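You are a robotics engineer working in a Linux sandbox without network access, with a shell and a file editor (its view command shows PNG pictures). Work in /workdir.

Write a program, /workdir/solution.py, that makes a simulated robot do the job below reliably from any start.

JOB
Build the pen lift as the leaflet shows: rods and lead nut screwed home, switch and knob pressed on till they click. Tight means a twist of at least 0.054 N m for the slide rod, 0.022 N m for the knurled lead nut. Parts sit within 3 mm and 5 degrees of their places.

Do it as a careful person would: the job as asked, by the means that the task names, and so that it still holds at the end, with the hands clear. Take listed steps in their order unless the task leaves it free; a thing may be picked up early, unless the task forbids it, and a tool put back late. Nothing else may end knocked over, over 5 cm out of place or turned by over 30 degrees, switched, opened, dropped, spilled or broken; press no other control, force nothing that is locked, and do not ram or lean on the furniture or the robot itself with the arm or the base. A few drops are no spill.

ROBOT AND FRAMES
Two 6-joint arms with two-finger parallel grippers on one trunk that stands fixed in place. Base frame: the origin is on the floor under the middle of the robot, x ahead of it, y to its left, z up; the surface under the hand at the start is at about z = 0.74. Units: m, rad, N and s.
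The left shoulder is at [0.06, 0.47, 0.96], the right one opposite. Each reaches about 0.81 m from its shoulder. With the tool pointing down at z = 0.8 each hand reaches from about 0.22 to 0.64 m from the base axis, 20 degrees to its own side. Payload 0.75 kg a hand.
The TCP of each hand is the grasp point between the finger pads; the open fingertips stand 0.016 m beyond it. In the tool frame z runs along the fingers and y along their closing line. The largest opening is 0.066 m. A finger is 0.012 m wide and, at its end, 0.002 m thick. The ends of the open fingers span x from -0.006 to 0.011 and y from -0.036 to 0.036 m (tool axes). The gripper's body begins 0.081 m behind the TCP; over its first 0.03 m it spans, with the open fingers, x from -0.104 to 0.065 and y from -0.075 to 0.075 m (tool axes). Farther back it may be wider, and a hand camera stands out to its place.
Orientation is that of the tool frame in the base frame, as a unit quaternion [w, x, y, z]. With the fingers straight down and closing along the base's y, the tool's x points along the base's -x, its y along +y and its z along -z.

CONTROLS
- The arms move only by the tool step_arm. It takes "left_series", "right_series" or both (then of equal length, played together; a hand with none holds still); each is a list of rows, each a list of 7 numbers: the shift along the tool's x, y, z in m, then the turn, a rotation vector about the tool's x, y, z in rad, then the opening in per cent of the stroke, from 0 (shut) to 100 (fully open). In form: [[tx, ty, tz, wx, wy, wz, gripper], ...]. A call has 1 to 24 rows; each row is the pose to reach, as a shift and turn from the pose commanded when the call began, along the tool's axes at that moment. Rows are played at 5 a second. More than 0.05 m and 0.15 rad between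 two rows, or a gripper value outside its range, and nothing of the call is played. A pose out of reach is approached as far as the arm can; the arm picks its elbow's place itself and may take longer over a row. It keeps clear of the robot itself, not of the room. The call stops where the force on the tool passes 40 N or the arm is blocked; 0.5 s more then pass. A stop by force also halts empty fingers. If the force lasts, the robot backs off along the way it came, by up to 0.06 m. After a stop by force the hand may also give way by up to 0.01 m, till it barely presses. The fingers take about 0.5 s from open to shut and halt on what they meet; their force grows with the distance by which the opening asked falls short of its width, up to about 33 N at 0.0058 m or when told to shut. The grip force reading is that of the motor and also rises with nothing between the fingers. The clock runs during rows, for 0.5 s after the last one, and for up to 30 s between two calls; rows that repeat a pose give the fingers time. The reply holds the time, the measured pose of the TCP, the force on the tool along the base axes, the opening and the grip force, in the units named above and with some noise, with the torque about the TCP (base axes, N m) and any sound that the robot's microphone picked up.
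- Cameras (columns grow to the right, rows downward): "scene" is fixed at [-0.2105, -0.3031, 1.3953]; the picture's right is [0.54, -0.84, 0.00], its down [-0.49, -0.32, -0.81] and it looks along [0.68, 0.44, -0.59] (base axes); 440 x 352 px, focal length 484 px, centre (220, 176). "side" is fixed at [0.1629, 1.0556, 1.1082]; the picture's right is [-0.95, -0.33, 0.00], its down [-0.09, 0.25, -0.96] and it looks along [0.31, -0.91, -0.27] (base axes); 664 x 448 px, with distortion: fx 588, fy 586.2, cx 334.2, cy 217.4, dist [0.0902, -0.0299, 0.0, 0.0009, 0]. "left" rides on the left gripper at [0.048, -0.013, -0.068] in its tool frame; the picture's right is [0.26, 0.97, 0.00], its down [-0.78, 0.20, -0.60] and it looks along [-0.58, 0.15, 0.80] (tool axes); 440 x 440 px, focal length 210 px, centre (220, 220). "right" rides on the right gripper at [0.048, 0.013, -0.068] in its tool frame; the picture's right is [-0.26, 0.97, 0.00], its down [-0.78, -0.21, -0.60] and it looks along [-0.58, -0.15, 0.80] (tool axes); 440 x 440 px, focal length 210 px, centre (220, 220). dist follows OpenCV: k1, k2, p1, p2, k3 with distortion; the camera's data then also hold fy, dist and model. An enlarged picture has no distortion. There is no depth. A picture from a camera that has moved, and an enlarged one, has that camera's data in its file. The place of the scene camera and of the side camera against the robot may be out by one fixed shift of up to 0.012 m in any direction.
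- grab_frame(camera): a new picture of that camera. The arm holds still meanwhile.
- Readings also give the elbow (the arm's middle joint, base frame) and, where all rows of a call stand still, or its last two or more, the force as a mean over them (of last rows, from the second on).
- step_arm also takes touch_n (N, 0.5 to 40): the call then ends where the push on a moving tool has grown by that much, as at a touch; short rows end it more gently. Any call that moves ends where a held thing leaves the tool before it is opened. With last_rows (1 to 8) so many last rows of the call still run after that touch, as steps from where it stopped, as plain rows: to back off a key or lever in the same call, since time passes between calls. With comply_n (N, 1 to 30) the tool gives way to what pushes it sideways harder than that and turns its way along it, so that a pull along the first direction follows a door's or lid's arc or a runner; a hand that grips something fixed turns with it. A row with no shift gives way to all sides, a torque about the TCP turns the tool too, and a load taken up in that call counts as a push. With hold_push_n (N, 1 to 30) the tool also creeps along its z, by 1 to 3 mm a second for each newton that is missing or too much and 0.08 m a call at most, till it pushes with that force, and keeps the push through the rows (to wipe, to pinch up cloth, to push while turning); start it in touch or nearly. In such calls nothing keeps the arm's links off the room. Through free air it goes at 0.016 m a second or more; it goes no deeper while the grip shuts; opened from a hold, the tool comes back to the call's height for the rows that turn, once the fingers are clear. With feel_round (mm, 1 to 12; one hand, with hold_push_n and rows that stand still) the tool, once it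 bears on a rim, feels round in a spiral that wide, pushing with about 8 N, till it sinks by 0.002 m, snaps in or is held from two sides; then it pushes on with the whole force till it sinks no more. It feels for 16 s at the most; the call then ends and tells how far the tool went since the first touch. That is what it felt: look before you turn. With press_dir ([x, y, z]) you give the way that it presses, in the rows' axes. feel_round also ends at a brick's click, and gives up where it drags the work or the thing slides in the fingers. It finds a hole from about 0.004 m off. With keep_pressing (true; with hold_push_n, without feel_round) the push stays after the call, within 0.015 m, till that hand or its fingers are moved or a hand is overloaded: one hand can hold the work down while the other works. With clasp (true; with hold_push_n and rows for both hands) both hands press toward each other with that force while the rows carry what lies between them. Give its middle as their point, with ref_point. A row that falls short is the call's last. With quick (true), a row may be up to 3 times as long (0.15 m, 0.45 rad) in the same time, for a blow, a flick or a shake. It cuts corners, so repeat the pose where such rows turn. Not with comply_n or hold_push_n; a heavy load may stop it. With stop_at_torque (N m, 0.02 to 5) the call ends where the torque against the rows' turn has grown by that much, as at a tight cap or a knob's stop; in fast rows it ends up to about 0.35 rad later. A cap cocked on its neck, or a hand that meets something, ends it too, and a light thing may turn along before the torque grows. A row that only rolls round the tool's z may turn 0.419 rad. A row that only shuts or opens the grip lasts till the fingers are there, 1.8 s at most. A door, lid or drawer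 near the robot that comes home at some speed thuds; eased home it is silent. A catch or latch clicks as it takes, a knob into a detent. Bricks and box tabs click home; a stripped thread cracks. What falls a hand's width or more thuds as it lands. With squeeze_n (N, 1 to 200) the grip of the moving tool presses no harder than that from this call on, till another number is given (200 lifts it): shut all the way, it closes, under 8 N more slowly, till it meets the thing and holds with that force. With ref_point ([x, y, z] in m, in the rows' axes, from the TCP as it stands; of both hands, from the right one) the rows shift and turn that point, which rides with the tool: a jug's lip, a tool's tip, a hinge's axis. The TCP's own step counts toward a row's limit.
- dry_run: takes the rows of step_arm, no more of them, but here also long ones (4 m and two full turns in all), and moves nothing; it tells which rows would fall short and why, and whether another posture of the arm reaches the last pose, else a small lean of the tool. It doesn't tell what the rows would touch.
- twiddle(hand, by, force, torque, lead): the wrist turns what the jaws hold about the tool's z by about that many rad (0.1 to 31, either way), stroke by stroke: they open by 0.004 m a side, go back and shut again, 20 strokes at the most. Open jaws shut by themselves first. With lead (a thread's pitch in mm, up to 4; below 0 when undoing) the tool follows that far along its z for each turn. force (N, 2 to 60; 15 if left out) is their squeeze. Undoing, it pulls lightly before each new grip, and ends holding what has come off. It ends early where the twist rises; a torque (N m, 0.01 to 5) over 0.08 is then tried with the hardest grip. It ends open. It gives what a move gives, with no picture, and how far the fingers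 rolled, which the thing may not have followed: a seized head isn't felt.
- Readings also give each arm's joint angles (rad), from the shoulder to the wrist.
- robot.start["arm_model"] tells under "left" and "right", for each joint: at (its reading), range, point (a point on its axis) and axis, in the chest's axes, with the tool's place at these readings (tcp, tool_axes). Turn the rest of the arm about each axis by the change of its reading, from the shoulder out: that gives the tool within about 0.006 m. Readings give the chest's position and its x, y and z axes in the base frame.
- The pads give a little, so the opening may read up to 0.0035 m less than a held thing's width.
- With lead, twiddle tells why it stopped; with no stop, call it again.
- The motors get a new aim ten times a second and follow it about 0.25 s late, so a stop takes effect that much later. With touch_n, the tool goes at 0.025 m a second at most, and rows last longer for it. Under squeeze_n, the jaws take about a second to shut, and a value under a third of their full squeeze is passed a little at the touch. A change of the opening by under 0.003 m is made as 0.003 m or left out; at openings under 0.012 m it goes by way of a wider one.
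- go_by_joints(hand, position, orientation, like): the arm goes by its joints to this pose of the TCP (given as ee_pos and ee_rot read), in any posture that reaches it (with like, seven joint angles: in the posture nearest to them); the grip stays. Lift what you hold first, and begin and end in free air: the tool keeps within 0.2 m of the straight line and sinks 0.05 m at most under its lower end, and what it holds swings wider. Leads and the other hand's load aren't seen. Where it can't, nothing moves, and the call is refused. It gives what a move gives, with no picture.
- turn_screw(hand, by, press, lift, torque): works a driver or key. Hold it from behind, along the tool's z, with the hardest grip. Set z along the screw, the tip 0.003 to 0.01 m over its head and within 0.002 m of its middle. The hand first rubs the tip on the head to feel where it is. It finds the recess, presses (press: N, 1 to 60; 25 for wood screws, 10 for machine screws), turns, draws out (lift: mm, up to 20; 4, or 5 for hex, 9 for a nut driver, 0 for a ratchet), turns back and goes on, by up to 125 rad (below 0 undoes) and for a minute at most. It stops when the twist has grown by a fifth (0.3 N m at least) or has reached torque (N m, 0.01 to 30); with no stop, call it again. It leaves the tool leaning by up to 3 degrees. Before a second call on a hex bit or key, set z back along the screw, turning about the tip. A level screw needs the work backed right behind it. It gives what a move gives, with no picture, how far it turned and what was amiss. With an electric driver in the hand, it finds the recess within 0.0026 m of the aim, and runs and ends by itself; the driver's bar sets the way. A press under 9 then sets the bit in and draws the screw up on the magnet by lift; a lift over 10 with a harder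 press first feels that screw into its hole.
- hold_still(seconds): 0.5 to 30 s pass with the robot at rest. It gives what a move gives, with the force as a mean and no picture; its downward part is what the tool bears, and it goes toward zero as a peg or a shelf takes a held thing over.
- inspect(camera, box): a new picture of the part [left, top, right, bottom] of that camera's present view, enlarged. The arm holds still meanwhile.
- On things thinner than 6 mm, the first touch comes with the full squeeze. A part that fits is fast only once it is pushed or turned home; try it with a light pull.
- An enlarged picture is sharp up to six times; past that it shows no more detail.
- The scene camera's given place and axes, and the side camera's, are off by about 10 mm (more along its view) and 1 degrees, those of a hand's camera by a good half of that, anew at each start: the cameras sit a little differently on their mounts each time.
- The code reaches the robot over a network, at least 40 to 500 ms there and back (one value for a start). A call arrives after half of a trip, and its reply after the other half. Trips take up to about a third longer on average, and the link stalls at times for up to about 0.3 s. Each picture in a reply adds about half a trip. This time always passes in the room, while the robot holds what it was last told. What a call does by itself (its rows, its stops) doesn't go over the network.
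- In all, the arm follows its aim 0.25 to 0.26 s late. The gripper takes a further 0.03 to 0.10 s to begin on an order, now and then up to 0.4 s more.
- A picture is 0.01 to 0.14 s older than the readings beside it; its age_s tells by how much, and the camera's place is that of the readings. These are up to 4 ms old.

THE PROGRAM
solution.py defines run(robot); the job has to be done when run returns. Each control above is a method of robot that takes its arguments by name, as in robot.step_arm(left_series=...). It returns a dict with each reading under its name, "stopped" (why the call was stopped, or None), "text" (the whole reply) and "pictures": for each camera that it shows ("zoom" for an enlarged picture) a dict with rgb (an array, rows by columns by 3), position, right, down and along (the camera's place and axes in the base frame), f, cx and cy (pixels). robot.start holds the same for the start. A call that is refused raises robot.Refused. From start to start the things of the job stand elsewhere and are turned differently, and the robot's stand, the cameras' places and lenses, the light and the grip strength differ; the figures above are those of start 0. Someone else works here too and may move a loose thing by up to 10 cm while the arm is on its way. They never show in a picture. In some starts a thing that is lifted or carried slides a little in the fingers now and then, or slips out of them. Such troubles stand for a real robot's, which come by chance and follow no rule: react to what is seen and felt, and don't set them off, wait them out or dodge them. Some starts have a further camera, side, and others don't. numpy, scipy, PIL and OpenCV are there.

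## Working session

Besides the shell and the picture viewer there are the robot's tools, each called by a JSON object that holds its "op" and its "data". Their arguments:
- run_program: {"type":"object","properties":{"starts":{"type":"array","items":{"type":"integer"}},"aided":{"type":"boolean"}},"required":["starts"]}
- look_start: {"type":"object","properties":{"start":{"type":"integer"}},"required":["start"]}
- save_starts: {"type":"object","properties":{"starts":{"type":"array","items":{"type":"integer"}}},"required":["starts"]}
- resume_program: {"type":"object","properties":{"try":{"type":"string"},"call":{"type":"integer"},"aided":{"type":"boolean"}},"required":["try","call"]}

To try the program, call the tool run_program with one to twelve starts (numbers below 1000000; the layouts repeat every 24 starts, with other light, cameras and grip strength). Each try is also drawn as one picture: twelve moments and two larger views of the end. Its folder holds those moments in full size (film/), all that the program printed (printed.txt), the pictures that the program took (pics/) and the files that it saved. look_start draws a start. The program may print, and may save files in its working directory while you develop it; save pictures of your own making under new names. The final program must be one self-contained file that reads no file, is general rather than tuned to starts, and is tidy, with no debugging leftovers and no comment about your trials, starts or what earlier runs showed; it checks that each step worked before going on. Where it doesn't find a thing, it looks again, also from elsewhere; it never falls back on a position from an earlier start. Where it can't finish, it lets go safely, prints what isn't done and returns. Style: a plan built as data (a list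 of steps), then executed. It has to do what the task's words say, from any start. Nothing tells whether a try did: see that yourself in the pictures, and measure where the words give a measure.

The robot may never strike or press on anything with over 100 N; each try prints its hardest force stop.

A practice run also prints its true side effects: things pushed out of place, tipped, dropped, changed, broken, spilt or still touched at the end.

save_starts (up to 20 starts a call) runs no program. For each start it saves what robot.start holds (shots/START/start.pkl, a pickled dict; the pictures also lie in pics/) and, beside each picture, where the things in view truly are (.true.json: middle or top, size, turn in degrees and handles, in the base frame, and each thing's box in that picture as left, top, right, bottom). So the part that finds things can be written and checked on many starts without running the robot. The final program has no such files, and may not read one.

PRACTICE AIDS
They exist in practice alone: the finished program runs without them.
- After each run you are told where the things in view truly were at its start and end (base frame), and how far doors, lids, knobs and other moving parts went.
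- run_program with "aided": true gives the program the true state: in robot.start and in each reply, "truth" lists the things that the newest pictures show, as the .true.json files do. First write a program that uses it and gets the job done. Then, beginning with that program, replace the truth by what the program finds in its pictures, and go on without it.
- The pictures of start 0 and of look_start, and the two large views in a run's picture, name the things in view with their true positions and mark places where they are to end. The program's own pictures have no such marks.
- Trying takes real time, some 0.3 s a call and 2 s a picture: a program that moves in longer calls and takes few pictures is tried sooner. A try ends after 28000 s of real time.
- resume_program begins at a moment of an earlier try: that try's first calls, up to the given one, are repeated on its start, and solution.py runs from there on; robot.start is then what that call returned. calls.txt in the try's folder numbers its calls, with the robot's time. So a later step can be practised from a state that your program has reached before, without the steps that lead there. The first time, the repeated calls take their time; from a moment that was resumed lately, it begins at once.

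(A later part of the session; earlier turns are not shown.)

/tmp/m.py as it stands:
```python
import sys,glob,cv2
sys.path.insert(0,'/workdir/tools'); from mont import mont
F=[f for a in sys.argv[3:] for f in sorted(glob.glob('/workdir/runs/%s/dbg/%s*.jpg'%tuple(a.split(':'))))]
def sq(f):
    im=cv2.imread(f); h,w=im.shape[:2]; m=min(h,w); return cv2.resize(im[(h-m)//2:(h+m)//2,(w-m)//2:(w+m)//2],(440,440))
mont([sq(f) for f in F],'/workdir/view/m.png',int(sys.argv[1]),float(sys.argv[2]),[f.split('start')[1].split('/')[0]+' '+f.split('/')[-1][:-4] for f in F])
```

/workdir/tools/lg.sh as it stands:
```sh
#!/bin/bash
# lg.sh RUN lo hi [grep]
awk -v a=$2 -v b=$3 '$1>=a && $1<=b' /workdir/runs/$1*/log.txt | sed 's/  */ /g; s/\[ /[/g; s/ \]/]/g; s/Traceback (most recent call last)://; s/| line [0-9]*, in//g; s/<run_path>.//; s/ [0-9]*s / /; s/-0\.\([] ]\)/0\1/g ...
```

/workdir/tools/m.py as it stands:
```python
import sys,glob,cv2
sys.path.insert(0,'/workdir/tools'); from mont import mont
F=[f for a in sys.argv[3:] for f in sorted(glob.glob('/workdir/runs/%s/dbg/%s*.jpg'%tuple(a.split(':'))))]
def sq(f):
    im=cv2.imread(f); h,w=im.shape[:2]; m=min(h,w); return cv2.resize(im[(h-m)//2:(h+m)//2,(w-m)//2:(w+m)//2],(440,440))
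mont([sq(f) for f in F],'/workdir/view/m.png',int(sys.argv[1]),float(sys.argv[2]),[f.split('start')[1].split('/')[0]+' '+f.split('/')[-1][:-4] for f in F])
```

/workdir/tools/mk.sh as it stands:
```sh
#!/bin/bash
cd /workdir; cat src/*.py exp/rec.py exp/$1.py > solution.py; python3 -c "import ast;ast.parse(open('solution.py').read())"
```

{"op": "resume_program", "data": {"try": "041_start199", "call": 514}}

```text
start 199: the program ran to its end; ended at 1465 s after 151 calls; force stops 0; side effects: none; picture: runs/044_start199/film.png
truly, at the start (base frame, m): pen lift base middle [0.49, 0.181, 0.755], turned -83.0 degrees; lead screw motor middle [0.604, 0.54, 0.817], turned -116.0 degrees; pen carriage middle [0.362, 0.417, 0.759], turned 73.0 degrees; stop sleeve middle [0.596, 0.231, 0.757], turned -43.0 degrees; linear bearing middle [0.558, -0.062, 0.763], turned -101.0 degrees; rubber bumper middle [0.59, 0.026, 0.745], turned 101.0 degrees; stop sleeve middle [0.437, 0.427, 0.766], turned -91.0 degrees; linear bearing middle [0.599, 0.089, 0.754], turned 109.0 degrees; rubber bumper middle [0.47, -0.05, 0.754], turned -90.0 degrees; top bridge middle [0.386, 0.01, 0.762], turned 113.0 degrees; red-sealed bearing middle [0.47, -0.106, 0.758], turned -90.0 degrees; plotter pen middle [0.44, 0.34, 0.803], turned -91.0 degrees; copper pen weight middle [0.659, -0.169, 0.747], turned -77.0 degrees; slide rod middle [0.505, 0.406, 0.81], turned -91.0 degrees; slide rod middle [0.504, 0.341, 0.81], turned -91.0 degrees; knurled lead nut middle [0.617, -0.12, 0.748], turned -111.0 degrees
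truly, at the end (base frame, m): pen lift base middle [0.489, 0.182, 0.755], turned -83.0 degrees; lead screw motor middle [0.499, 0.183, 0.831], turned -84.0 degrees; pen carriage middle [0.479, 0.18, 0.814], turned -83.0 degrees; stop sleeve middle [0.492, 0.235, 0.787], turned -51.0 degrees; linear bearing middle [0.493, 0.234, 0.822], turned 62.0 degrees; rubber bumper middle [0.351, 0.118, 0.745], turned -33.0 degrees; stop sleeve middle [0.505, 0.132, 0.787], turned 78.0 degrees; linear bearing middle [0.506, 0.131, 0.822], turned -138.0 degrees; rubber bumper middle [0.47, -0.05, 0.754], turned -90.0 degrees; top bridge middle [0.386, 0.01, 0.762], turned 113.0 degrees; red-sealed bearing middle [0.47, -0.106, 0.758], turned -90.0 degrees; plotter pen middle [0.44, 0.34, 0.803], turned -91.0 degrees; copper pen weight middle [0.659, -0.169, 0.747], turned -77.0 degrees; slide rod middle [0.493, 0.235, 0.824], turned 118.0 degrees; slide rod middle [0.506, 0.131, 0.824], turned 96.0 degrees; knurled lead nut middle [0.499, 0.183, 0.828], turned -35.0 degrees
Trying again: the lead nut is not where it was.
done lead nut
```

```bash
cd /workdir && W=130 tools/lg.sh 044 0 75 | head -30; tools/mk.sh e19
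```

```text
0 == pick lead nut right cost 1.06 lean 30.00 tilt 0.00
4 hover lead nut sup 0.01 n 176 [0.1 2.5 0] [0 0 0]
4   attempt  fit_part  pick | Trouble: the lead nut is not where it was
23 found lead nut 1.12;
33 found lead nut 1.14;
33 == pick lead nut right cost 3.98 lean 49.50 tilt 0.00
35 hover lead nut sup 0.62 n 174 [-0.4 -0.7 1.4] [-0.3 -0.5 -0.1]
40 gripped [0.2 -0.5 0.9] 20.40 33.00
42 held lead nut sup 0.70 n 135 [0.6 -0.1 -1.3] [0.8 0.2 -0.2]
42 put down 3.74 [340 190 740.6]
45 held lead nut sup 0.72 n 135 [0 0 0] [0 0 0]
48 == pick lead nut left cost 0.00 lean 0.00 tilt 0.00
52 hover lead nut sup 0.48 n 184 [-0.1 1.7 0.9] [-0.5 0 0]
57 gripped [0.4 0 -0.9] 20.20 32.50
59 held lead nut sup 0.54 n 148 [0.3 0.1 -0.1] [-0.1 0 0]
61 held lead nut sup 0.48 n 148 [0 0 0] [0 0 0]
62 mouth lead nut sup 0.49 n 58 [-1.3 0.7 0] [0 0 0]
64 over entry [0.2 -0.1 0.4]
65 entered 88.00 [0.3 -0.1 -1.4]
66 wiggled [0.1 0.8 -7.1]
68 entered 38.00 [-1 0.4 -6.9]
70 entered 7.50 [0.7 0.1 0.3]
74 drift lead nut sup 0.48 n 142 [0.1 0.1 0.4] [0.5 0.1 0]
```

{"op": "run_program", "data": {"starts": [200,201,202,203,204,205,206,207,208,209,210,211]}}

```text
start 200: the program ran to its end; ended at 3674 s after 1629 calls; force stops 1, the hardest at 44 N; side effects: none; picture: runs/045_start200/film.png
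truly, at the start (base frame, m): pen lift base middle [0.474, 0.241, 0.755], turned -87.0 degrees; lead screw motor middle [0.652, 0.543, 0.817], turned 115.0 degrees; pen carriage middle [0.34, 0.505, 0.759], turned -85.0 degrees; stop sleeve middle [0.579, 0.504, 0.757], turned -21.0 degrees; linear bearing middle [0.306, 0.239, 0.754], turned 178.0 degrees; rubber bumper middle [0.511, -0.024, 0.754], turned 114.0 degrees; stop sleeve middle [0.428, 0.472, 0.766], turned -90.0 degrees; linear bearing middle [0.566, 0.334, 0.754], turned 36.0 degrees; rubber bumper middle [0.47, 0.0, 0.754], turned -90.0 degrees; top bridge middle [0.365, 0.012, 0.762], turned -77.0 degrees; red-sealed bearing middle [0.47, -0.056, 0.758], turned -90.0 degrees; plotter pen middle [0.433, 0.385, 0.803], turned -90.0 degrees; copper pen weight middle [0.295, -0.085, 0.747], turned 172.0 degrees; slide rod middle [0.496, 0.452, 0.81], turned -90.0 degrees; slide rod middle [0.497, 0.387, 0.81], turned -90.0 degrees; knurled lead nut middle [0.344, -0.21, 0.748], turned -152.0 degrees
truly, at the end (base frame, m): pen lift base middle [0.472, 0.241, 0.755], turned -87.0 degrees; lead screw motor middle [0.482, 0.241, 0.831], turned -88.0 degrees; pen carriage middle [0.461, 0.24, 0.814], turned -87.0 degrees; stop sleeve middle [0.485, 0.19, 0.787], turned -153.0 degrees; linear bearing middle [0.485, 0.189, 0.822], turned -98.0 degrees; rubber bumper middle [0.479, 0.293, 0.842], turned -169.0 degrees; stop sleeve middle [0.479, 0.293, 0.787], turned 126.0 degrees; linear bearing middle [0.479, 0.293, 0.822], turned 161.0 degrees; rubber bumper middle [0.485, 0.189, 0.842], turned -28.0 degrees; top bridge middle [0.306, 0.22, 0.754], turned -52.0 degrees; red-sealed bearing middle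 [0.47, -0.056, 0.758], turned -90.0 degrees; plotter pen middle [0.445, 0.38, 0.803], turned -100.0 degrees; copper pen weight middle [0.295, -0.085, 0.747], turned 172.0 degrees; slide rod middle [0.479, 0.293, 0.824], turned 116.0 degrees; slide rod middle [0.485, 0.189, 0.824], turned 116.0 degrees; knurled lead nut middle [0.482, 0.241, 0.828], turned -25.0 degrees
Trying again: the left arm can't reach there.
Trying again: the left arm was stopped: stopped in row 3 (left hand): the force on the tool passed its limit a
Trying again: the carriage is not between the fingers.
Trying again: the linear bearing is not where it was.
Trying again: the left arm was stopped: stopped in row 9 (left hand): the held thing left the tool; the comman
Trying again: there was no room to take the bridge.
Trying again: there was no room to take the bridge.
Trying again: there was no room to take the bridge.
Trying again: there was no room to take the bridge.
Trying again: there was no room to take the bridge.
Trying again: there was no room to take the bridge.
Trying again: there was no room to take the bridge.
Trying again: there was no room to take the bridge.
Trying again: there was no room to take the bridge.
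Trying again: there was no room to take the bridge.
Trying again: there was no room to take the bridge.
Trying again: there was no room to take the bridge.
Trying again: there was no room to take the bridge.
Trying again: there was no room to take the bridge.
Trying again: there was no room to take the bridge.
Trying again: there was no room to take the bridge.
Trying again: there was no room to take the bridge.
Trying again: there was no room to take the bridge.
Trying again: there was no room to take the bridge.
Trying again: there was no room to take the bridge.
Trying again: there was no room to take the bridge.
Trying again: there was no room to take the bridge.
Trying again: there was no room to take the bridge.
Stopping: there was no room to take the bridge. Not fitted: bridge, red bearing, knob, pen, weight.

start 201: the program ran to its end; ended at 1826 s after 972 calls; force stops 0; side effects: none; picture: runs/045_start201/film.png
truly, at the start (base frame, m): pen lift base middle [0.436, 0.076, 0.755], turned -88.0 degrees; lead screw motor middle [0.62, 0.348, 0.817], turned -149.0 degrees; pen carriage middle [0.337, 0.292, 0.759], turned -90.0 degrees; stop sleeve middle [0.563, 0.279, 0.757], turned -19.0 degrees; linear bearing middle [0.624, -0.225, 0.754], turned -15.0 degrees; rubber bumper middle [0.313, 0.168, 0.745], turned 30.0 degrees; stop sleeve middle [0.408, 0.325, 0.766], turned -90.0 degrees; linear bearing middle [0.588, -0.335, 0.754], turned -73.0 degrees; rubber bumper middle [0.42, -0.15, 0.754], turned -90.0 degrees; top bridge middle [0.372, -0.134, 0.759], turned -95.0 degrees; red-sealed bearing middle [0.42, -0.206, 0.758], turned -90.0 degrees; plotter pen middle [0.412, 0.238, 0.803], turned -90.0 degrees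; copper pen weight middle [0.3, -0.104, 0.756], turned 110.0 degrees; slide rod middle [0.476, 0.305, 0.81], turned -90.0 degrees; slide rod middle [0.476, 0.24, 0.81], turned -90.0 degrees; knurled lead nut middle [0.433, -0.267, 0.757], turned -25.0 degrees
truly, at the end (base frame, m): pen lift base middle [0.416, 0.101, 0.755], turned -88.0 degrees; lead screw motor middle [0.426, 0.102, 0.831], turned -88.0 degrees; pen carriage middle [0.405, 0.102, 0.814], turned -88.0 degrees; stop sleeve middle [0.428, 0.05, 0.787], turned 15.0 degrees; linear bearing middle [0.424, 0.154, 0.823], turned 15.0 degrees; rubber bumper middle [0.428, 0.05, 0.842], turned -70.0 degrees; stop sleeve middle [0.424, 0.154, 0.787], turned 35.0 degrees; linear bearing middle [0.428, 0.05, 0.823], turned -102.0 degrees; rubber bumper middle [0.423, 0.154, 0.842], turned -32.0 degrees; top bridge middle [0.426, 0.102, 0.881], turned -88.0 degrees; red-sealed bearing middle [0.426, 0.102, 0.886], turned -167.0 degrees; plotter pen middle [0.384, 0.101, 0.812], turned 3.0 degrees; copper pen weight middle [0.384, 0.102, 0.833], turned 140.0 degrees; slide rod middle [0.428, 0.05, 0.824], turned 100.0 degrees; slide rod middle [0.424, 0.154, 0.824], turned 93.0 degrees; knurled lead nut middle [0.426, 0.102, 0.828], turned -136.0 degrees
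Step 13: the weight is in place.

start 202: the program ran to its end; ended at 1900 s after 900 calls; force stops 0; side effects: none; picture: runs/045_start202/film.png
truly, at the start (base frame, m): pen lift base middle [0.475, 0.223, 0.755], turned -86.0 degrees; lead screw motor middle [0.448, 0.612, 0.817], turned 70.0 degrees; pen carriage middle [0.379, 0.429, 0.759], turned -90.0 degrees; stop sleeve middle [0.572, 0.592, 0.757], turned 179.0 degrees; linear bearing middle [0.584, -0.117, 0.749], turned -90.0 degrees; rubber bumper middle [0.588, 0.219, 0.745], turned 60.0 degrees; stop sleeve middle [0.45, 0.462, 0.766], turned -90.0 degrees; linear bearing middle [0.523, -0.099, 0.763], turned -3.0 degrees; rubber bumper middle [0.47, 0.0, 0.754], turned -90.0 degrees; top bridge middle [0.382, 0.072, 0.76], turned 90.0 degrees; red-sealed bearing middle [0.47, -0.056, 0.758], turned -90.0 degrees; plotter pen middle [0.453, 0.375, 0.803], turned -90.0 degrees; copper pen weight middle [0.353, -0.136, 0.754], turned -130.0 degrees; slide rod middle [0.518, 0.442, 0.81], turned -90.0 degrees; slide rod middle [0.517, 0.377, 0.81], turned -90.0 degrees; knurled lead nut middle [0.609, -0.167, 0.748], turned -13.0 degrees
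truly, at the end (base frame, m): pen lift base middle [0.473, 0.223, 0.755], turned -86.0 degrees; lead screw motor middle [0.483, 0.224, 0.831], turned -86.0 degrees; pen carriage middle [0.462, 0.223, 0.814], turned -86.0 degrees; stop sleeve middle [0.487, 0.172, 0.787], turned -175.0 degrees; linear bearing middle [0.479, 0.276, 0.823], turned 15.0 degrees; rubber bumper middle [0.486, 0.172, 0.842], turned 107.0 degrees; stop sleeve middle [0.479, 0.276, 0.787], turned -119.0 degrees; linear bearing middle [0.487, 0.172, 0.823], turned -146.0 degrees; rubber bumper middle [0.479, 0.276, 0.842], turned 156.0 degrees; top bridge middle [0.483, 0.224, 0.881], turned 94.0 degrees; red-sealed bearing middle [0.483, 0.224, 0.886], turned -27.0 degrees; plotter pen middle [0.441, 0.221, 0.812], turned -180.0 degrees; copper pen weight middle [0.441, 0.221, 0.833], turned -100.0 degrees; slide rod middle [0.487, 0.172, 0.824], turned 117.0 degrees; slide rod middle [0.479, 0.276, 0.824], turned 116.0 degrees; knurled lead nut middle [0.483, 0.224, 0.828], turned -31.0 degrees
Trying again: the lead nut is not where it was.
Step 13: the weight is in place.

start 203: the program ran to its end; ended at 2034 s after 953 calls; force stops 0; side effects: none; picture: runs/045_start203/film.png
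truly, at the start (base frame, m): pen lift base middle [0.511, 0.135, 0.755], turned -103.0 degrees; lead screw motor middle [0.671, 0.481, 0.817], turned -134.0 degrees; pen carriage middle [0.369, 0.34, 0.759], turned -86.0 degrees; stop sleeve middle [0.331, 0.457, 0.766], turned -55.0 degrees; linear bearing middle [0.515, -0.132, 0.763], turned 125.0 degrees; rubber bumper middle [0.623, -0.056, 0.745], turned -82.0 degrees; stop sleeve middle [0.438, 0.378, 0.766], turned -86.0 degrees; linear bearing middle [0.54, 0.005, 0.754], turned 65.0 degrees; rubber bumper middle [0.47, -0.1, 0.754], turned -90.0 degrees; top bridge middle [0.406, -0.103, 0.763], turned 77.0 degrees; red-sealed bearing middle [0.47, -0.156, 0.758], turned -90.0 degrees; plotter pen middle [0.447, 0.291, 0.803], turned -86.0 degrees; copper pen weight middle [0.594, -0.17, 0.747], turned -1.0 degrees; slide rod middle [0.507, 0.362, 0.81], turned -86.0 degrees; slide rod middle [0.511, 0.297, 0.81], turned -86.0 degrees; knurled lead nut middle [0.592, -0.306, 0.748], turned -39.0 degrees
truly, at the end (base frame, m): pen lift base middle [0.475, 0.148, 0.755], turned -102.0 degrees; lead screw motor middle [0.485, 0.145, 0.831], turned -102.0 degrees; pen carriage middle [0.465, 0.15, 0.814], turned -102.0 degrees; stop sleeve middle [0.473, 0.095, 0.787], turned 74.0 degrees; linear bearing middle [0.496, 0.196, 0.823], turned -114.0 degrees; rubber bumper middle [0.496, 0.196, 0.842], turned -71.0 degrees; stop sleeve middle [0.496, 0.197, 0.787], turned 24.0 degrees; linear bearing middle [0.473, 0.095, 0.823], turned 110.0 degrees; rubber bumper middle [0.473, 0.095, 0.842], turned 70.0 degrees; top bridge middle [0.485, 0.145, 0.881], turned 78.0 degrees; red-sealed bearing middle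 [0.485, 0.145, 0.886], turned -91.0 degrees; plotter pen middle [0.444, 0.155, 0.812], turned 172.0 degrees; copper pen weight middle [0.444, 0.156, 0.833], turned 80.0 degrees; slide rod middle [0.474, 0.095, 0.824], turned 107.0 degrees; slide rod middle [0.496, 0.196, 0.824], turned 104.0 degrees; knurled lead nut middle [0.485, 0.145, 0.828], turned 123.0 degrees
Step 13: the weight is in place.

start 204: the program ran to its end; ended at 1688 s after 891 calls; force stops 0; side effects: none; picture: runs/045_start204/film.png
truly, at the start (base frame, m): pen lift base middle [0.425, 0.288, 0.755], turned -80.0 degrees; lead screw motor middle [0.527, 0.678, 0.817], turned -156.0 degrees; pen carriage middle [0.337, 0.492, 0.759], turned -90.0 degrees; stop sleeve middle [0.593, 0.566, 0.757], turned 52.0 degrees; linear bearing middle [0.293, -0.04, 0.763], turned -115.0 degrees; rubber bumper middle [0.339, -0.136, 0.745], turned -109.0 degrees; stop sleeve middle [0.408, 0.525, 0.766], turned -90.0 degrees; linear bearing middle [0.535, -0.063, 0.749], turned 90.0 degrees; rubber bumper middle [0.42, 0.05, 0.754], turned -90.0 degrees; top bridge middle [0.494, 0.116, 0.76], turned 47.0 degrees; red-sealed bearing middle [0.42, -0.006, 0.758], turned -90.0 degrees; plotter pen middle [0.412, 0.438, 0.803], turned -90.0 degrees; copper pen weight middle [0.583, -0.108, 0.747], turned 32.0 degrees; slide rod middle [0.476, 0.505, 0.81], turned -90.0 degrees; slide rod middle [0.476, 0.44, 0.81], turned -90.0 degrees; knurled lead nut middle [0.283, -0.084, 0.753], turned 97.0 degrees
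truly, at the end (base frame, m): pen lift base middle [0.421, 0.288, 0.755], turned -79.0 degrees; lead screw motor middle [0.43, 0.291, 0.831], turned -79.0 degrees; pen carriage middle [0.41, 0.286, 0.814], turned -79.0 degrees; stop sleeve middle [0.441, 0.24, 0.787], turned 74.0 degrees; linear bearing middle [0.441, 0.239, 0.823], turned 113.0 degrees; rubber bumper middle [0.42, 0.341, 0.842], turned -52.0 degrees; stop sleeve middle [0.42, 0.341, 0.787], turned -70.0 degrees; linear bearing middle [0.42, 0.341, 0.823], turned -157.0 degrees; rubber bumper middle [0.44, 0.239, 0.842], turned -85.0 degrees; top bridge middle [0.43, 0.29, 0.881], turned 101.0 degrees; red-sealed bearing middle [0.43, 0.29, 0.886], turned -87.0 degrees; plotter pen middle [0.389, 0.282, 0.812], turned -173.0 degrees; copper pen weight middle [0.388, 0.283, 0.833], turned -30.0 degrees; slide rod middle [0.42, 0.341, 0.824], turned 125.0 degrees; slide rod middle [0.441, 0.239, 0.824], turned 102.0 degrees; knurled lead nut middle [0.43, 0.291, 0.828], turned -91.0 degrees
Step 13: the weight is in place.

start 205: the program ran to its end; ended at 1745 s after 816 calls; force stops 0; side effects: none; picture: runs/045_start205/film.png
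truly, at the start (base frame, m): pen lift base middle [0.44, 0.171, 0.755], turned -90.0 degrees; lead screw motor middle [0.538, 0.321, 0.817], turned -111.0 degrees; pen carriage middle [0.323, 0.394, 0.759], turned -85.0 degrees; stop sleeve middle [0.334, 0.266, 0.757], turned -18.0 degrees; linear bearing middle [0.558, 0.068, 0.754], turned 147.0 degrees; rubber bumper middle [0.295, -0.108, 0.754], turned 109.0 degrees; stop sleeve middle [0.39, 0.432, 0.766], turned -85.0 degrees; linear bearing middle [0.422, 0.06, 0.754], turned -108.0 degrees; rubber bumper middle [0.42, -0.05, 0.754], turned -90.0 degrees; top bridge middle [0.337, 0.027, 0.759], turned -74.0 degrees; red-sealed bearing middle [0.42, -0.106, 0.758], turned -90.0 degrees; plotter pen middle [0.401, 0.346, 0.803], turned -85.0 degrees; copper pen weight middle [0.609, -0.105, 0.747], turned -94.0 degrees; slide rod middle [0.46, 0.417, 0.81], turned -85.0 degrees; slide rod middle [0.465, 0.353, 0.81], turned -85.0 degrees; knurled lead nut middle [0.543, 0.221, 0.748], turned -139.0 degrees
truly, at the end (base frame, m): pen lift base middle [0.438, 0.172, 0.755], turned -89.0 degrees; lead screw motor middle [0.449, 0.172, 0.831], turned -90.0 degrees; pen carriage middle [0.428, 0.173, 0.814], turned -90.0 degrees; stop sleeve middle [0.449, 0.12, 0.787], turned -78.0 degrees; linear bearing middle [0.448, 0.224, 0.823], turned 170.0 degrees; rubber bumper middle [0.449, 0.121, 0.842], turned -176.0 degrees; stop sleeve middle [0.448, 0.225, 0.787], turned 83.0 degrees; linear bearing middle [0.449, 0.12, 0.823], turned -147.0 degrees; rubber bumper middle [0.448, 0.224, 0.842], turned -32.0 degrees; top bridge middle [0.449, 0.172, 0.881], turned -89.0 degrees; red-sealed bearing middle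 [0.449, 0.172, 0.886], turned -21.0 degrees; plotter pen middle [0.406, 0.172, 0.812], turned -173.0 degrees; copper pen weight middle [0.406, 0.173, 0.833], turned -169.0 degrees; slide rod middle [0.448, 0.224, 0.824], turned 119.0 degrees; slide rod middle [0.449, 0.12, 0.824], turned 97.0 degrees; knurled lead nut middle [0.449, 0.172, 0.828], turned -27.0 degrees
Step 13: the weight is in place.

start 206: the program ran to its end; ended at 1889 s after 997 calls; force stops 0; side effects: none; picture: runs/045_start206/film.png
truly, at the start (base frame, m): pen lift base middle [0.419, 0.073, 0.755], turned -97.0 degrees; lead screw motor middle [0.492, 0.455, 0.817], turned 41.0 degrees; pen carriage middle [0.34, 0.326, 0.759], turned -87.0 degrees; stop sleeve middle [0.48, 0.334, 0.766], turned -13.0 degrees; linear bearing middle [0.531, -0.039, 0.754], turned -71.0 degrees; rubber bumper middle [0.481, -0.245, 0.754], turned 73.0 degrees; stop sleeve middle [0.414, 0.324, 0.766], turned -90.0 degrees; linear bearing middle [0.569, -0.284, 0.754], turned 41.0 degrees; rubber bumper middle [0.41, -0.153, 0.754], turned -88.0 degrees; top bridge middle [0.322, -0.223, 0.76], turned 66.0 degrees; red-sealed bearing middle [0.412, -0.209, 0.758], turned -88.0 degrees; plotter pen middle [0.418, 0.237, 0.803], turned -90.0 degrees; copper pen weight middle [0.432, -0.053, 0.753], turned 107.0 degrees; slide rod middle [0.482, 0.304, 0.81], turned -90.0 degrees; slide rod middle [0.482, 0.239, 0.81], turned -90.0 degrees; knurled lead nut middle [0.447, -0.332, 0.748], turned -174.0 degrees
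truly, at the end (base frame, m): pen lift base middle [0.411, 0.088, 0.755], turned -97.0 degrees; lead screw motor middle [0.421, 0.087, 0.831], turned -97.0 degrees; pen carriage middle [0.4, 0.089, 0.814], turned -97.0 degrees; stop sleeve middle [0.426, 0.139, 0.787], turned 89.0 degrees; linear bearing middle [0.414, 0.035, 0.823], turned -1.0 degrees; rubber bumper middle [0.426, 0.138, 0.842], turned -163.0 degrees; stop sleeve middle [0.414, 0.036, 0.787], turned 74.0 degrees; linear bearing middle [0.426, 0.139, 0.823], turned -1.0 degrees; rubber bumper middle [0.414, 0.035, 0.842], turned 27.0 degrees; top bridge middle [0.421, 0.087, 0.881], turned 83.0 degrees; red-sealed bearing middle [0.421, 0.087, 0.886], turned 4.0 degrees; plotter pen middle [0.379, 0.091, 0.811], turned 171.0 degrees; copper pen weight middle [0.378, 0.091, 0.833], turned 164.0 degrees; slide rod middle [0.414, 0.035, 0.824], turned 70.0 degrees; slide rod middle [0.426, 0.139, 0.824], turned 106.0 degrees; knurled lead nut middle [0.421, 0.087, 0.828], turned -18.0 degrees
Step 13: the weight is in place.

start 207: the program ran to its end; ended at 2102 s after 970 calls; force stops 0; side effects: none; picture: runs/045_start207/film.png
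truly, at the start (base frame, m): pen lift base middle [0.467, 0.213, 0.755], turned -85.0 degrees; lead screw motor middle [0.471, 0.619, 0.817], turned -135.0 degrees; pen carriage middle [0.402, 0.441, 0.759], turned -90.0 degrees; stop sleeve middle [0.59, 0.315, 0.757], turned -123.0 degrees; linear bearing middle [0.311, 0.179, 0.754], turned 26.0 degrees; rubber bumper middle [0.566, 0.03, 0.751], turned -15.0 degrees; stop sleeve middle [0.473, 0.474, 0.766], turned -90.0 degrees; linear bearing middle [0.611, 0.262, 0.754], turned -68.0 degrees; rubber bumper middle [0.471, 0.0, 0.754], turned -90.0 degrees; top bridge middle [0.417, 0.007, 0.76], turned 17.0 degrees; red-sealed bearing middle [0.47, -0.056, 0.758], turned -90.0 degrees; plotter pen middle [0.476, 0.387, 0.803], turned -90.0 degrees; copper pen weight middle [0.461, -0.164, 0.747], turned 16.0 degrees; slide rod middle [0.541, 0.453, 0.81], turned -90.0 degrees; slide rod middle [0.54, 0.388, 0.81], turned -90.0 degrees; knurled lead nut middle [0.598, 0.156, 0.748], turned 157.0 degrees
truly, at the end (base frame, m): pen lift base middle [0.459, 0.211, 0.755], turned -88.0 degrees; lead screw motor middle [0.469, 0.212, 0.831], turned -88.0 degrees; pen carriage middle [0.448, 0.211, 0.814], turned -88.0 degrees; stop sleeve middle [0.467, 0.263, 0.787], turned -118.0 degrees; linear bearing middle [0.471, 0.16, 0.823], turned 162.0 degrees; rubber bumper middle [0.466, 0.264, 0.842], turned -77.0 degrees; stop sleeve middle [0.471, 0.16, 0.787], turned 57.0 degrees; linear bearing middle [0.467, 0.264, 0.823], turned -54.0 degrees; rubber bumper middle [0.471, 0.16, 0.842], turned -43.0 degrees; top bridge middle [0.469, 0.212, 0.881], turned 92.0 degrees; red-sealed bearing middle [0.469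, 0.212, 0.886], turned 47.0 degrees; plotter pen middle [0.426, 0.21, 0.812], turned 178.0 degrees; copper pen weight middle [0.426, 0.209, 0.833], turned -170.0 degrees; slide rod middle [0.471, 0.16, 0.824], turned 84.0 degrees; slide rod middle [0.467, 0.264, 0.824], turned 115.0 degrees; knurled lead nut middle [0.469, 0.212, 0.828], turned -48.0 degrees
Trying again: the bridge is not between the fingers.
Trying again: the red bearing is not where it was.
Trying again: the knob is not where it was.
Step 13: the weight is in place.

start 208: the program ran to its end; ended at 1775 s after 943 calls; force stops 0; side effects: none; picture: runs/045_start208/film.png
truly, at the start (base frame, m): pen lift base middle [0.476, 0.131, 0.755], turned -98.0 degrees; lead screw motor middle [0.593, 0.327, 0.817], turned -2.0 degrees; pen carriage middle [0.387, 0.342, 0.759], turned -90.0 degrees; stop sleeve middle [0.593, 0.518, 0.757], turned -4.0 degrees; linear bearing middle [0.596, 0.165, 0.754], turned -20.0 degrees; rubber bumper middle [0.466, -0.316, 0.745], turned -33.0 degrees; stop sleeve middle [0.458, 0.375, 0.766], turned -90.0 degrees; linear bearing middle [0.501, -0.191, 0.763], turned -142.0 degrees; rubber bumper middle [0.47, -0.1, 0.754], turned -90.0 degrees; top bridge middle [0.595, -0.19, 0.751], turned 123.0 degrees; red-sealed bearing middle [0.47, -0.156, 0.758], turned -90.0 degrees; plotter pen middle [0.462, 0.288, 0.803], turned -90.0 degrees; copper pen weight middle [0.444, -0.023, 0.756], turned -131.0 degrees; slide rod middle [0.526, 0.355, 0.81], turned -90.0 degrees; slide rod middle [0.526, 0.29, 0.81], turned -90.0 degrees; knurled lead nut middle [0.608, -0.319, 0.748], turned -78.0 degrees
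truly, at the end (base frame, m): pen lift base middle [0.474, 0.132, 0.755], turned -97.0 degrees; lead screw motor middle [0.485, 0.13, 0.831], turned -97.0 degrees; pen carriage middle [0.464, 0.133, 0.814], turned -97.0 degrees; stop sleeve middle [0.491, 0.182, 0.787], turned -37.0 degrees; linear bearing middle [0.478, 0.079, 0.823], turned -3.0 degrees; rubber bumper middle [0.491, 0.182, 0.842], turned -155.0 degrees; stop sleeve middle [0.477, 0.079, 0.787], turned 62.0 degrees; linear bearing middle [0.491, 0.182, 0.823], turned -132.0 degrees; rubber bumper middle [0.477, 0.079, 0.842], turned -40.0 degrees; top bridge middle [0.484, 0.13, 0.881], turned -97.0 degrees; red-sealed bearing middle [0.485, 0.13, 0.886], turned 116.0 degrees; plotter pen middle [0.442, 0.136, 0.812], turned 172.0 degrees; copper pen weight middle [0.442, 0.136, 0.833], turned -121.0 degrees; slide rod middle [0.477, 0.079, 0.824], turned 83.0 degrees; slide rod middle [0.491, 0.182, 0.824], turned 105.0 degrees; knurled lead nut middle [0.485, 0.13, 0.828], turned -20.0 degrees
Step 13: the weight is in place.

start 209: the program ran to its end; ended at 1939 s after 963 calls; force stops 0; side effects: none; picture: runs/045_start209/film.png
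truly, at the start (base frame, m): pen lift base middle [0.476, 0.131, 0.755], turned -90.0 degrees; lead screw motor middle [0.49, 0.446, 0.826], turned 2.0 degrees; pen carriage middle [0.369, 0.337, 0.759], turned -92.0 degrees; stop sleeve middle [0.453, 0.5, 0.757], turned -69.0 degrees; linear bearing middle [0.527, -0.157, 0.763], turned 113.0 degrees; rubber bumper middle [0.572, 0.071, 0.745], turned -9.0 degrees; stop sleeve middle [0.441, 0.368, 0.766], turned -92.0 degrees; linear bearing middle [0.629, -0.038, 0.754], turned -72.0 degrees; rubber bumper middle [0.47, -0.1, 0.754], turned -90.0 degrees; top bridge middle [0.428, -0.058, 0.761], turned -17.0 degrees; red-sealed bearing middle [0.47, -0.156, 0.758], turned -90.0 degrees; plotter pen middle [0.442, 0.281, 0.803], turned -92.0 degrees; copper pen weight middle [0.588, -0.168, 0.747], turned -40.0 degrees; slide rod middle [0.508, 0.346, 0.81], turned -92.0 degrees; slide rod middle [0.506, 0.281, 0.81], turned -92.0 degrees; knurled lead nut middle [0.393, -0.301, 0.748], turned 54.0 degrees
truly, at the end (base frame, m): pen lift base middle [0.46, 0.141, 0.755], turned -88.0 degrees; lead screw motor middle [0.47, 0.142, 0.831], turned -89.0 degrees; pen carriage middle [0.449, 0.142, 0.814], turned -88.0 degrees; stop sleeve middle [0.471, 0.09, 0.787], turned 84.0 degrees; linear bearing middle [0.471, 0.09, 0.823], turned 32.0 degrees; rubber bumper middle [0.471, 0.09, 0.842], turned 32.0 degrees; stop sleeve middle [0.468, 0.194, 0.787], turned 46.0 degrees; linear bearing middle [0.468, 0.194, 0.823], turned 95.0 degrees; rubber bumper middle [0.468, 0.194, 0.842], turned 117.0 degrees; top bridge middle [0.47, 0.142, 0.881], turned -88.0 degrees; red-sealed bearing middle [0.47, 0.142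, 0.886], turned 167.0 degrees; plotter pen middle [0.428, 0.142, 0.812], turned -180.0 degrees; copper pen weight middle [0.427, 0.142, 0.833], turned 11.0 degrees; slide rod middle [0.471, 0.09, 0.824], turned 90.0 degrees; slide rod middle [0.468, 0.194, 0.824], turned 90.0 degrees; knurled lead nut middle [0.47, 0.142, 0.828], turned 65.0 degrees
Trying again: the linear bearing is not where it was.
Step 13: the weight is in place.

start 210: the program ran to its end; ended at 1734 s after 876 calls; force stops 0; side effects: none; picture: runs/045_start210/film.png
truly, at the start (base frame, m): pen lift base middle [0.457, 0.184, 0.755], turned -76.0 degrees; lead screw motor middle [0.4, 0.519, 0.826], turned -6.0 degrees; pen carriage middle [0.324, 0.403, 0.759], turned -92.0 degrees; stop sleeve middle [0.597, 0.442, 0.757], turned -80.0 degrees; linear bearing middle [0.572, -0.166, 0.754], turned 156.0 degrees; rubber bumper middle [0.517, -0.014, 0.75], turned 36.0 degrees; stop sleeve middle [0.396, 0.434, 0.766], turned -92.0 degrees; linear bearing middle [0.301, -0.153, 0.763], turned 171.0 degrees; rubber bumper middle [0.42, -0.05, 0.754], turned -90.0 degrees; top bridge middle [0.37, -0.011, 0.759], turned -120.0 degrees; red-sealed bearing middle [0.42, -0.106, 0.758], turned -90.0 degrees; plotter pen middle [0.397, 0.346, 0.803], turned -92.0 degrees; copper pen weight middle [0.449, 0.051, 0.752], turned 79.0 degrees; slide rod middle [0.463, 0.411, 0.81], turned -92.0 degrees; slide rod middle [0.461, 0.346, 0.81], turned -92.0 degrees; knurled lead nut middle [0.508, 0.03, 0.757], turned -29.0 degrees
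truly, at the end (base frame, m): pen lift base middle [0.456, 0.185, 0.755], turned -76.0 degrees; lead screw motor middle [0.467, 0.187, 0.831], turned -76.0 degrees; pen carriage middle [0.446, 0.183, 0.814], turned -76.0 degrees; stop sleeve middle [0.454, 0.238, 0.787], turned -125.0 degrees; linear bearing middle [0.454, 0.238, 0.823], turned -20.0 degrees; rubber bumper middle [0.454, 0.238, 0.842], turned 109.0 degrees; stop sleeve middle [0.479, 0.137, 0.787], turned -179.0 degrees; linear bearing middle [0.479, 0.137, 0.823], turned -88.0 degrees; rubber bumper middle [0.479, 0.137, 0.842], turned -32.0 degrees; top bridge middle [0.466, 0.187, 0.881], turned -76.0 degrees; red-sealed bearing middle [0.467, 0.187, 0.886], turned -20.0 degrees; plotter pen middle [0.426, 0.178, 0.812], turned -163.0 degrees; copper pen weight middle [0.426, 0.178, 0.833], turned 14.0 degrees; slide rod middle [0.479, 0.137, 0.824], turned 103.0 degrees; slide rod middle [0.454, 0.238, 0.824], turned 103.0 degrees; knurled lead nut middle [0.467, 0.187, 0.828], turned -67.0 degrees
Step 13: the weight is in place.

start 211: the program ran to its end; ended at 1880 s after 930 calls; force stops 0; side effects: none; picture: runs/045_start211/film.png
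truly, at the start (base frame, m): pen lift base middle [0.435, 0.169, 0.755], turned -90.0 degrees; lead screw motor middle [0.335, 0.579, 0.817], turned 60.0 degrees; pen carriage middle [0.315, 0.343, 0.759], turned -92.0 degrees; stop sleeve middle [0.566, 0.247, 0.757], turned -104.0 degrees; linear bearing middle [0.47, -0.094, 0.763], turned 170.0 degrees; rubber bumper middle [0.544, 0.079, 0.745], turned 88.0 degrees; stop sleeve middle [0.408, 0.425, 0.766], turned -90.0 degrees; linear bearing middle [0.547, -0.031, 0.754], turned -134.0 degrees; rubber bumper middle [0.42, -0.05, 0.754], turned -91.0 degrees; top bridge middle [0.385, 0.001, 0.755], turned 88.0 degrees; red-sealed bearing middle [0.42, -0.106, 0.758], turned -90.0 degrees; plotter pen middle [0.412, 0.338, 0.803], turned -90.0 degrees; copper pen weight middle [0.496, 0.021, 0.756], turned -56.0 degrees; slide rod middle [0.476, 0.405, 0.81], turned -90.0 degrees; slide rod middle [0.476, 0.34, 0.81], turned -90.0 degrees; knurled lead nut middle [0.273, -0.048, 0.751], turned -96.0 degrees
truly, at the end (base frame, m): pen lift base middle [0.434, 0.17, 0.755], turned -89.0 degrees; lead screw motor middle [0.444, 0.17, 0.831], turned -90.0 degrees; pen carriage middle [0.423, 0.17, 0.814], turned -89.0 degrees; stop sleeve middle [0.445, 0.118, 0.787], turned -44.0 degrees; linear bearing middle [0.445, 0.118, 0.823], turned -105.0 degrees; rubber bumper middle [0.445, 0.118, 0.842], turned 156.0 degrees; stop sleeve middle [0.443, 0.222, 0.787], turned 27.0 degrees; linear bearing middle [0.443, 0.222, 0.823], turned 33.0 degrees; rubber bumper middle [0.443, 0.222, 0.842], turned 123.0 degrees; top bridge middle [0.444, 0.17, 0.881], turned -89.0 degrees; red-sealed bearing middle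 [0.445, 0.17, 0.886], turned 69.0 degrees; plotter pen middle [0.402, 0.17, 0.812], turned -179.0 degrees; copper pen weight middle [0.402, 0.169, 0.833], turned 20.0 degrees; slide rod middle [0.445, 0.118, 0.824], turned 90.0 degrees; slide rod middle [0.443, 0.222, 0.824], turned 113.0 degrees; knurled lead nut middle [0.444, 0.17, 0.828], turned 15.0 degrees
Trying again: the switch is not where it was.
Step 13: the weight is in place.
```

```bash
cd /workdir; grep -n "Trouble\|SAVED" runs/045_start200/log.txt | sed 's/Traceback (most recent call last)://; s/| line [0-9]*, in//g' | cut -c1-260 | head -24
```

```text
8:123 201s SAVED s at call 123 cpu 85 mem 325
10:126 239s SAVED 0 at call 126 cpu 86 mem 325
36:186 359s SAVED 1 at call 186 cpu 90 mem 325
67:266 529s SAVED 2 at call 266 cpu 93 mem 325
98:347 701s SAVED 3 at call 347 cpu 97 mem 325
111:373 755s SAVED 4 at call 373 cpu 100 mem 325
124:399 808s SAVED 5 at call 399 cpu 102 mem 325
133:417 841s   attempt  fit_part  drive_home  release  slide_in  enter  glide  line_to  reach | <run_path>.Trouble: the left arm can't reach there
136:420 849s   attempt  fit_part  put_down  travel  move  follow  play | <run_path>.Trouble: the left arm was stopped: stopped in row 3 (left hand): the force on the tool passed its limit at 44 N (the readings are from after the stop); the commanded pose is no
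150:450 900s   attempt  fit_part  pick | <run_path>.Trouble: the carriage is not between the fingers
168:502 997s SAVED 6 at call 502 cpu 111 mem 325
183:526 1045s SAVED 7 at call 526 cpu 112 mem 325
186:529 1053s   attempt  fit_part  pick | <run_path>.Trouble: the linear bearing is not where it was
202:583 1150s SAVED 8 at call 583 cpu 119 mem 325
246:709 1417s SAVED 9 at call 709 cpu 124 mem 325
271:755 1503s SAVED 10 at call 755 cpu 126 mem 325
285:778 1550s SAVED 11 at call 778 cpu 128 mem 325
298:806 1610s SAVED 12 at call 806 cpu 130 mem 325
306:819 1635s   attempt  fit_part  line_up  travel  move  follow  play | <run_path>.Trouble: the left arm was stopped: stopped in row 9 (left hand): the held thing left the tool; the commanded pose is now the measured one
310:861 1730s   attempt  fit_part  choose | <run_path>.Trouble: there was no room to take the bridge
314:908 1834s   attempt  fit_part  choose | <run_path>.Trouble: there was no room to take the bridge
318:953 1943s   attempt  fit_part  choose | <run_path>.Trouble: there was no room to take the bridge
322:997 2050s   attempt  fit_part  choose | <run_path>.Trouble: there was no room to take the bridge
326:1035 2149s   attempt  fit_part  choose | <run_path>.Trouble: there was no room to take the bridge
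```

View /workdir/runs/045_start200/film.png

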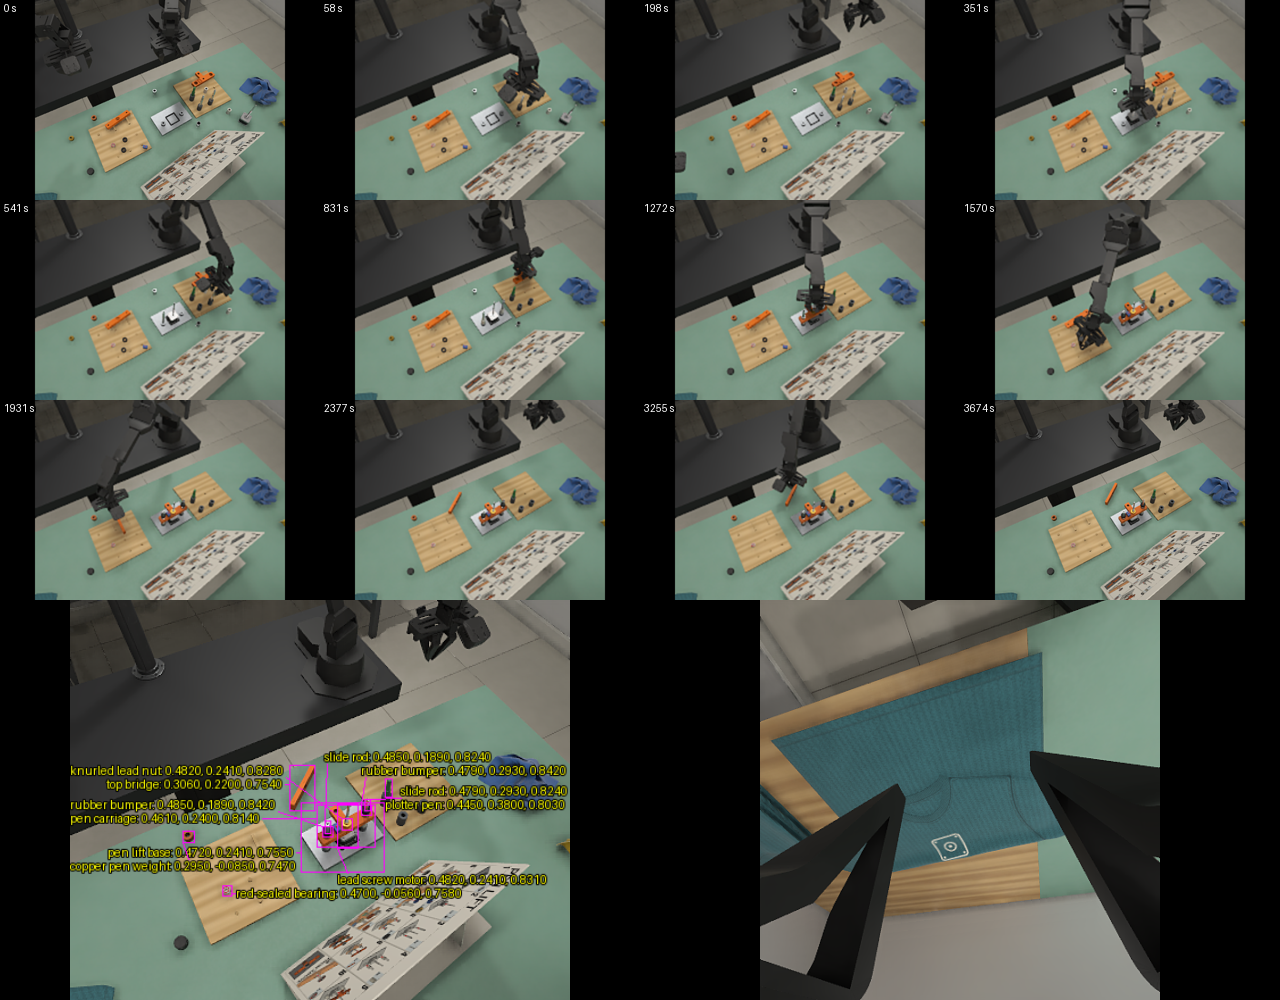

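```bash
cd /workdir && W=170 tools/lg.sh 045_start200 399 502; W=170 tools/lg.sh 045_start200 806 910; ls runs/045_start200/dbg | sed -n '/04[0-9][0-9]/p' | tr '\n' ' '
```

```text
399 placed stop sleeve sup 0.71 n 105 [-0.4 0.9 -0.3] [-0.1 -0.5 0]
399 SAVED 5 at call 399 cpu 102 mem 325
399 == pick carriage left cost 0.41 lean 10.00 tilt 0.00
403 hover carriage sup 0.81 n 275 [-0.6 -0.1 0.9] [-0.1 -0.4 0.1]
409 gripped [-0.5 -0.5 -0.4] 28.90 33.40
411 held carriage sup 0.77 n 276 [-1.1 0 0.5] [-0.7 -0.1 -0.1]
413 held carriage sup 0.22 n 277 [-1.1 -0.2 -2.2] [-0.3 0.2 -0.6]
414 held carriage sup 0.28 n 250 [3.2 -0.1 11.5] [-0.3 34.5 -0.7]
415 whole sup 0.59 n 873 [-1.3 1.2 1.2] [0 0 0.1]
416 mouth carriage sup 0.49 n 58 [-0.6 0 0] [0 0 0]
417   attempt  fit_part  drive_home  release  slide_in  enter  glide  line_to  reach | Trouble: the left arm can't reach there
418 put down 3.24 [383.5 656.1 740.2]
420 ** step_arm {'stopped': 'stopped in row 3 (left hand): the force on the tool passed its limit at 44 N (the readings are from after the stop); the commanded pose is no
420   attempt  fit_part  put_down  travel  move  follow  play | Trouble: the left arm was stopped: stopped in row 3 (left hand): the force on the tool passed its limit at
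422 put down 3.24 [383.5 656.1 740.2]
424 held carriage sup 0.40 n 239 [-1.7 0.2 3.2] [0.8 8.6 0.9]
425 held carriage sup 0.79 n 100 [-1.3 0.1 -1.2] [0.4 20.3 0.1]
428 == pick carriage left cost 0.38 lean 10.00 tilt 0.00
431 hover carriage sup 0.42 n 347 [0 -1.5 0.4] [-1.3 0.3 -0.9]
435 gripped [0.1 0.5 0.2] 29.50 32.80
437 held carriage sup 0.38 n 283 [-0.3 -0.3 -0.9] [-1.3 0 0.7]
438 held carriage sup 0.41 n 230 [-1 0.3 -7] [-1.6 34.6 0.6]
438 put down 9.27 [372 433 819.2]
441 held carriage sup 0.48 n 277 [-2.6 0.3 0] [-0.9 3 -0.1]
444 == pick carriage left cost 1.52 lean 47.00 tilt 90.00
447 hover carriage sup 0.31 n 347 [-0.9 -2.7 -0.3] [-0.5 1 -1.7]
450 gripped [-0.6 -0.1 0] 0.00 22.40
450   attempt  fit_part  pick | Trouble: the carriage is not between the fingers
467 found carriage 1.25;
472 found carriage 1.26;
472 == pick carriage left cost 0.01 lean 0.00 tilt 0.00
474 hover carriage sup 0.85 n 296 [0.3 -0.2 0.8] [0.2 -0.2 0.1]
480 gripped [-1.1 0.1 -0.4] 29.10 33.10
482 held carriage sup 0.77 n 268 [-0.2 0.1 0.1] [-0.4 -0.1 0.9]
484 held carriage sup 0.77 n 279 [0.2 -0.1 0.5] [0.3 3.9 -0.8]
485 whole sup 0.62 n 1013 [-1 1.2 1.1] [0 0 -0.1]
486 mouth carriage sup 0.51 n 58 [-0.1 0.2 0] [0 0 0]
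488 over entry [0.4 0 0.5]
489 entered 90.67 [-0.6 1.2 -6.4]
491 entered 67.67 [-1.8 1.3 -6.6]
492 entered 57.67 [-1 0.8 -4.9]
494 entered 40.67 [-1.1 0.7 -5.2]
495 down [-0.7 0.7 -1.7]
501 front sup 0.59 n 706 [0.1 0.8 0] [0 0 0.1]
502 placed carriage sup 0.89 n 306 [-0.4 0 1] [0.1 -0.4 0.2]
502 SAVED 6 at call 502 cpu 111 mem 325
502 == pick linear bearing left cost 0.00 lean 0.00 tilt 0.00
806 placed bumper sup 0.74 n 98 [0.9 -0.6 -0.6] [0.1 0.1 0]
806 SAVED 12 at call 806 cpu 130 mem 325
806 == pick bridge left cost 0.96 lean 4.04 tilt 13.87
808 hover bridge sup 0.83 n 219 [-5.5 0.5 -0.5] [-3.6 12.4 -1.3]
813 back off [-0.7 -0.5 -0.8] [-0.9 1.3 -2.8]
815 came in [0.4 -0.8 2.5]
816 gripped [0.4 -0.8 2.5] 27.40 33.30
818 held bridge sup 0.83 n 190 [0.6 0.1 0.3] [-0.1 -0.3 0.3]
819 ** step_arm {'stopped': 'stopped in row 9 (left hand): the held thing left the tool; the commanded pose is now the measured one', 'heard': 'thud'}
819   attempt  fit_part  line_up  travel  move  follow  play | Trouble: the left arm was stopped: stopped in row 9 (left hand): the held thing left the tool; the commande
848 found bridge 1.11;
855 found bridge 1.11;
855 drag out bridge ('right', array([0., 0., -1]), array([-30.3, 17.5, 0]))
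861   attempt  fit_part  choose | Trouble: there was no room to take the bridge
891 found bridge 1.15;
898 found bridge 1.16;
898 drag out bridge ('left', array([0., 0., -1]), array([-35., 0., 0]))
908   attempt  fit_part  choose | Trouble: there was no room to take the bridge
0403_hover_carriage.jpg 0411_held_carriage.jpg 0413_held_carriage.jpg 0414_held_carriage.jpg 0415_whole.jpg 0416_mouth_carriage.jpg 0418_scene.jpg 0421_scene.jpg 0424_held_carriage.jpg 0425_held_carriage.jpg 0431_hover_carriage.jpg 0437_held_carriage.jpg 0438_held_carriage.jpg 0441_held_carriage.jpg 0447_hover_carriage.jpg 0451_scene.jpg 0474_hover_carriage.jpg 0482_held_carriage.jpg 0484_held_carriage.jpg 0485_whole.jpg 0486_mouth_carriage.jpg 
```

```bash
cd /workdir && python3 tools/m.py 4 0.8 045_start200:0411 045_start200:0413 045_start200:0414 045_start200:0418 045_start200:0421 045_start200:0424 045_start200:0425 045_start200:0431 045_start200:0437 045_start200:0438 045_start200:0441 045_start200:0447
```

```text
(no output)
```

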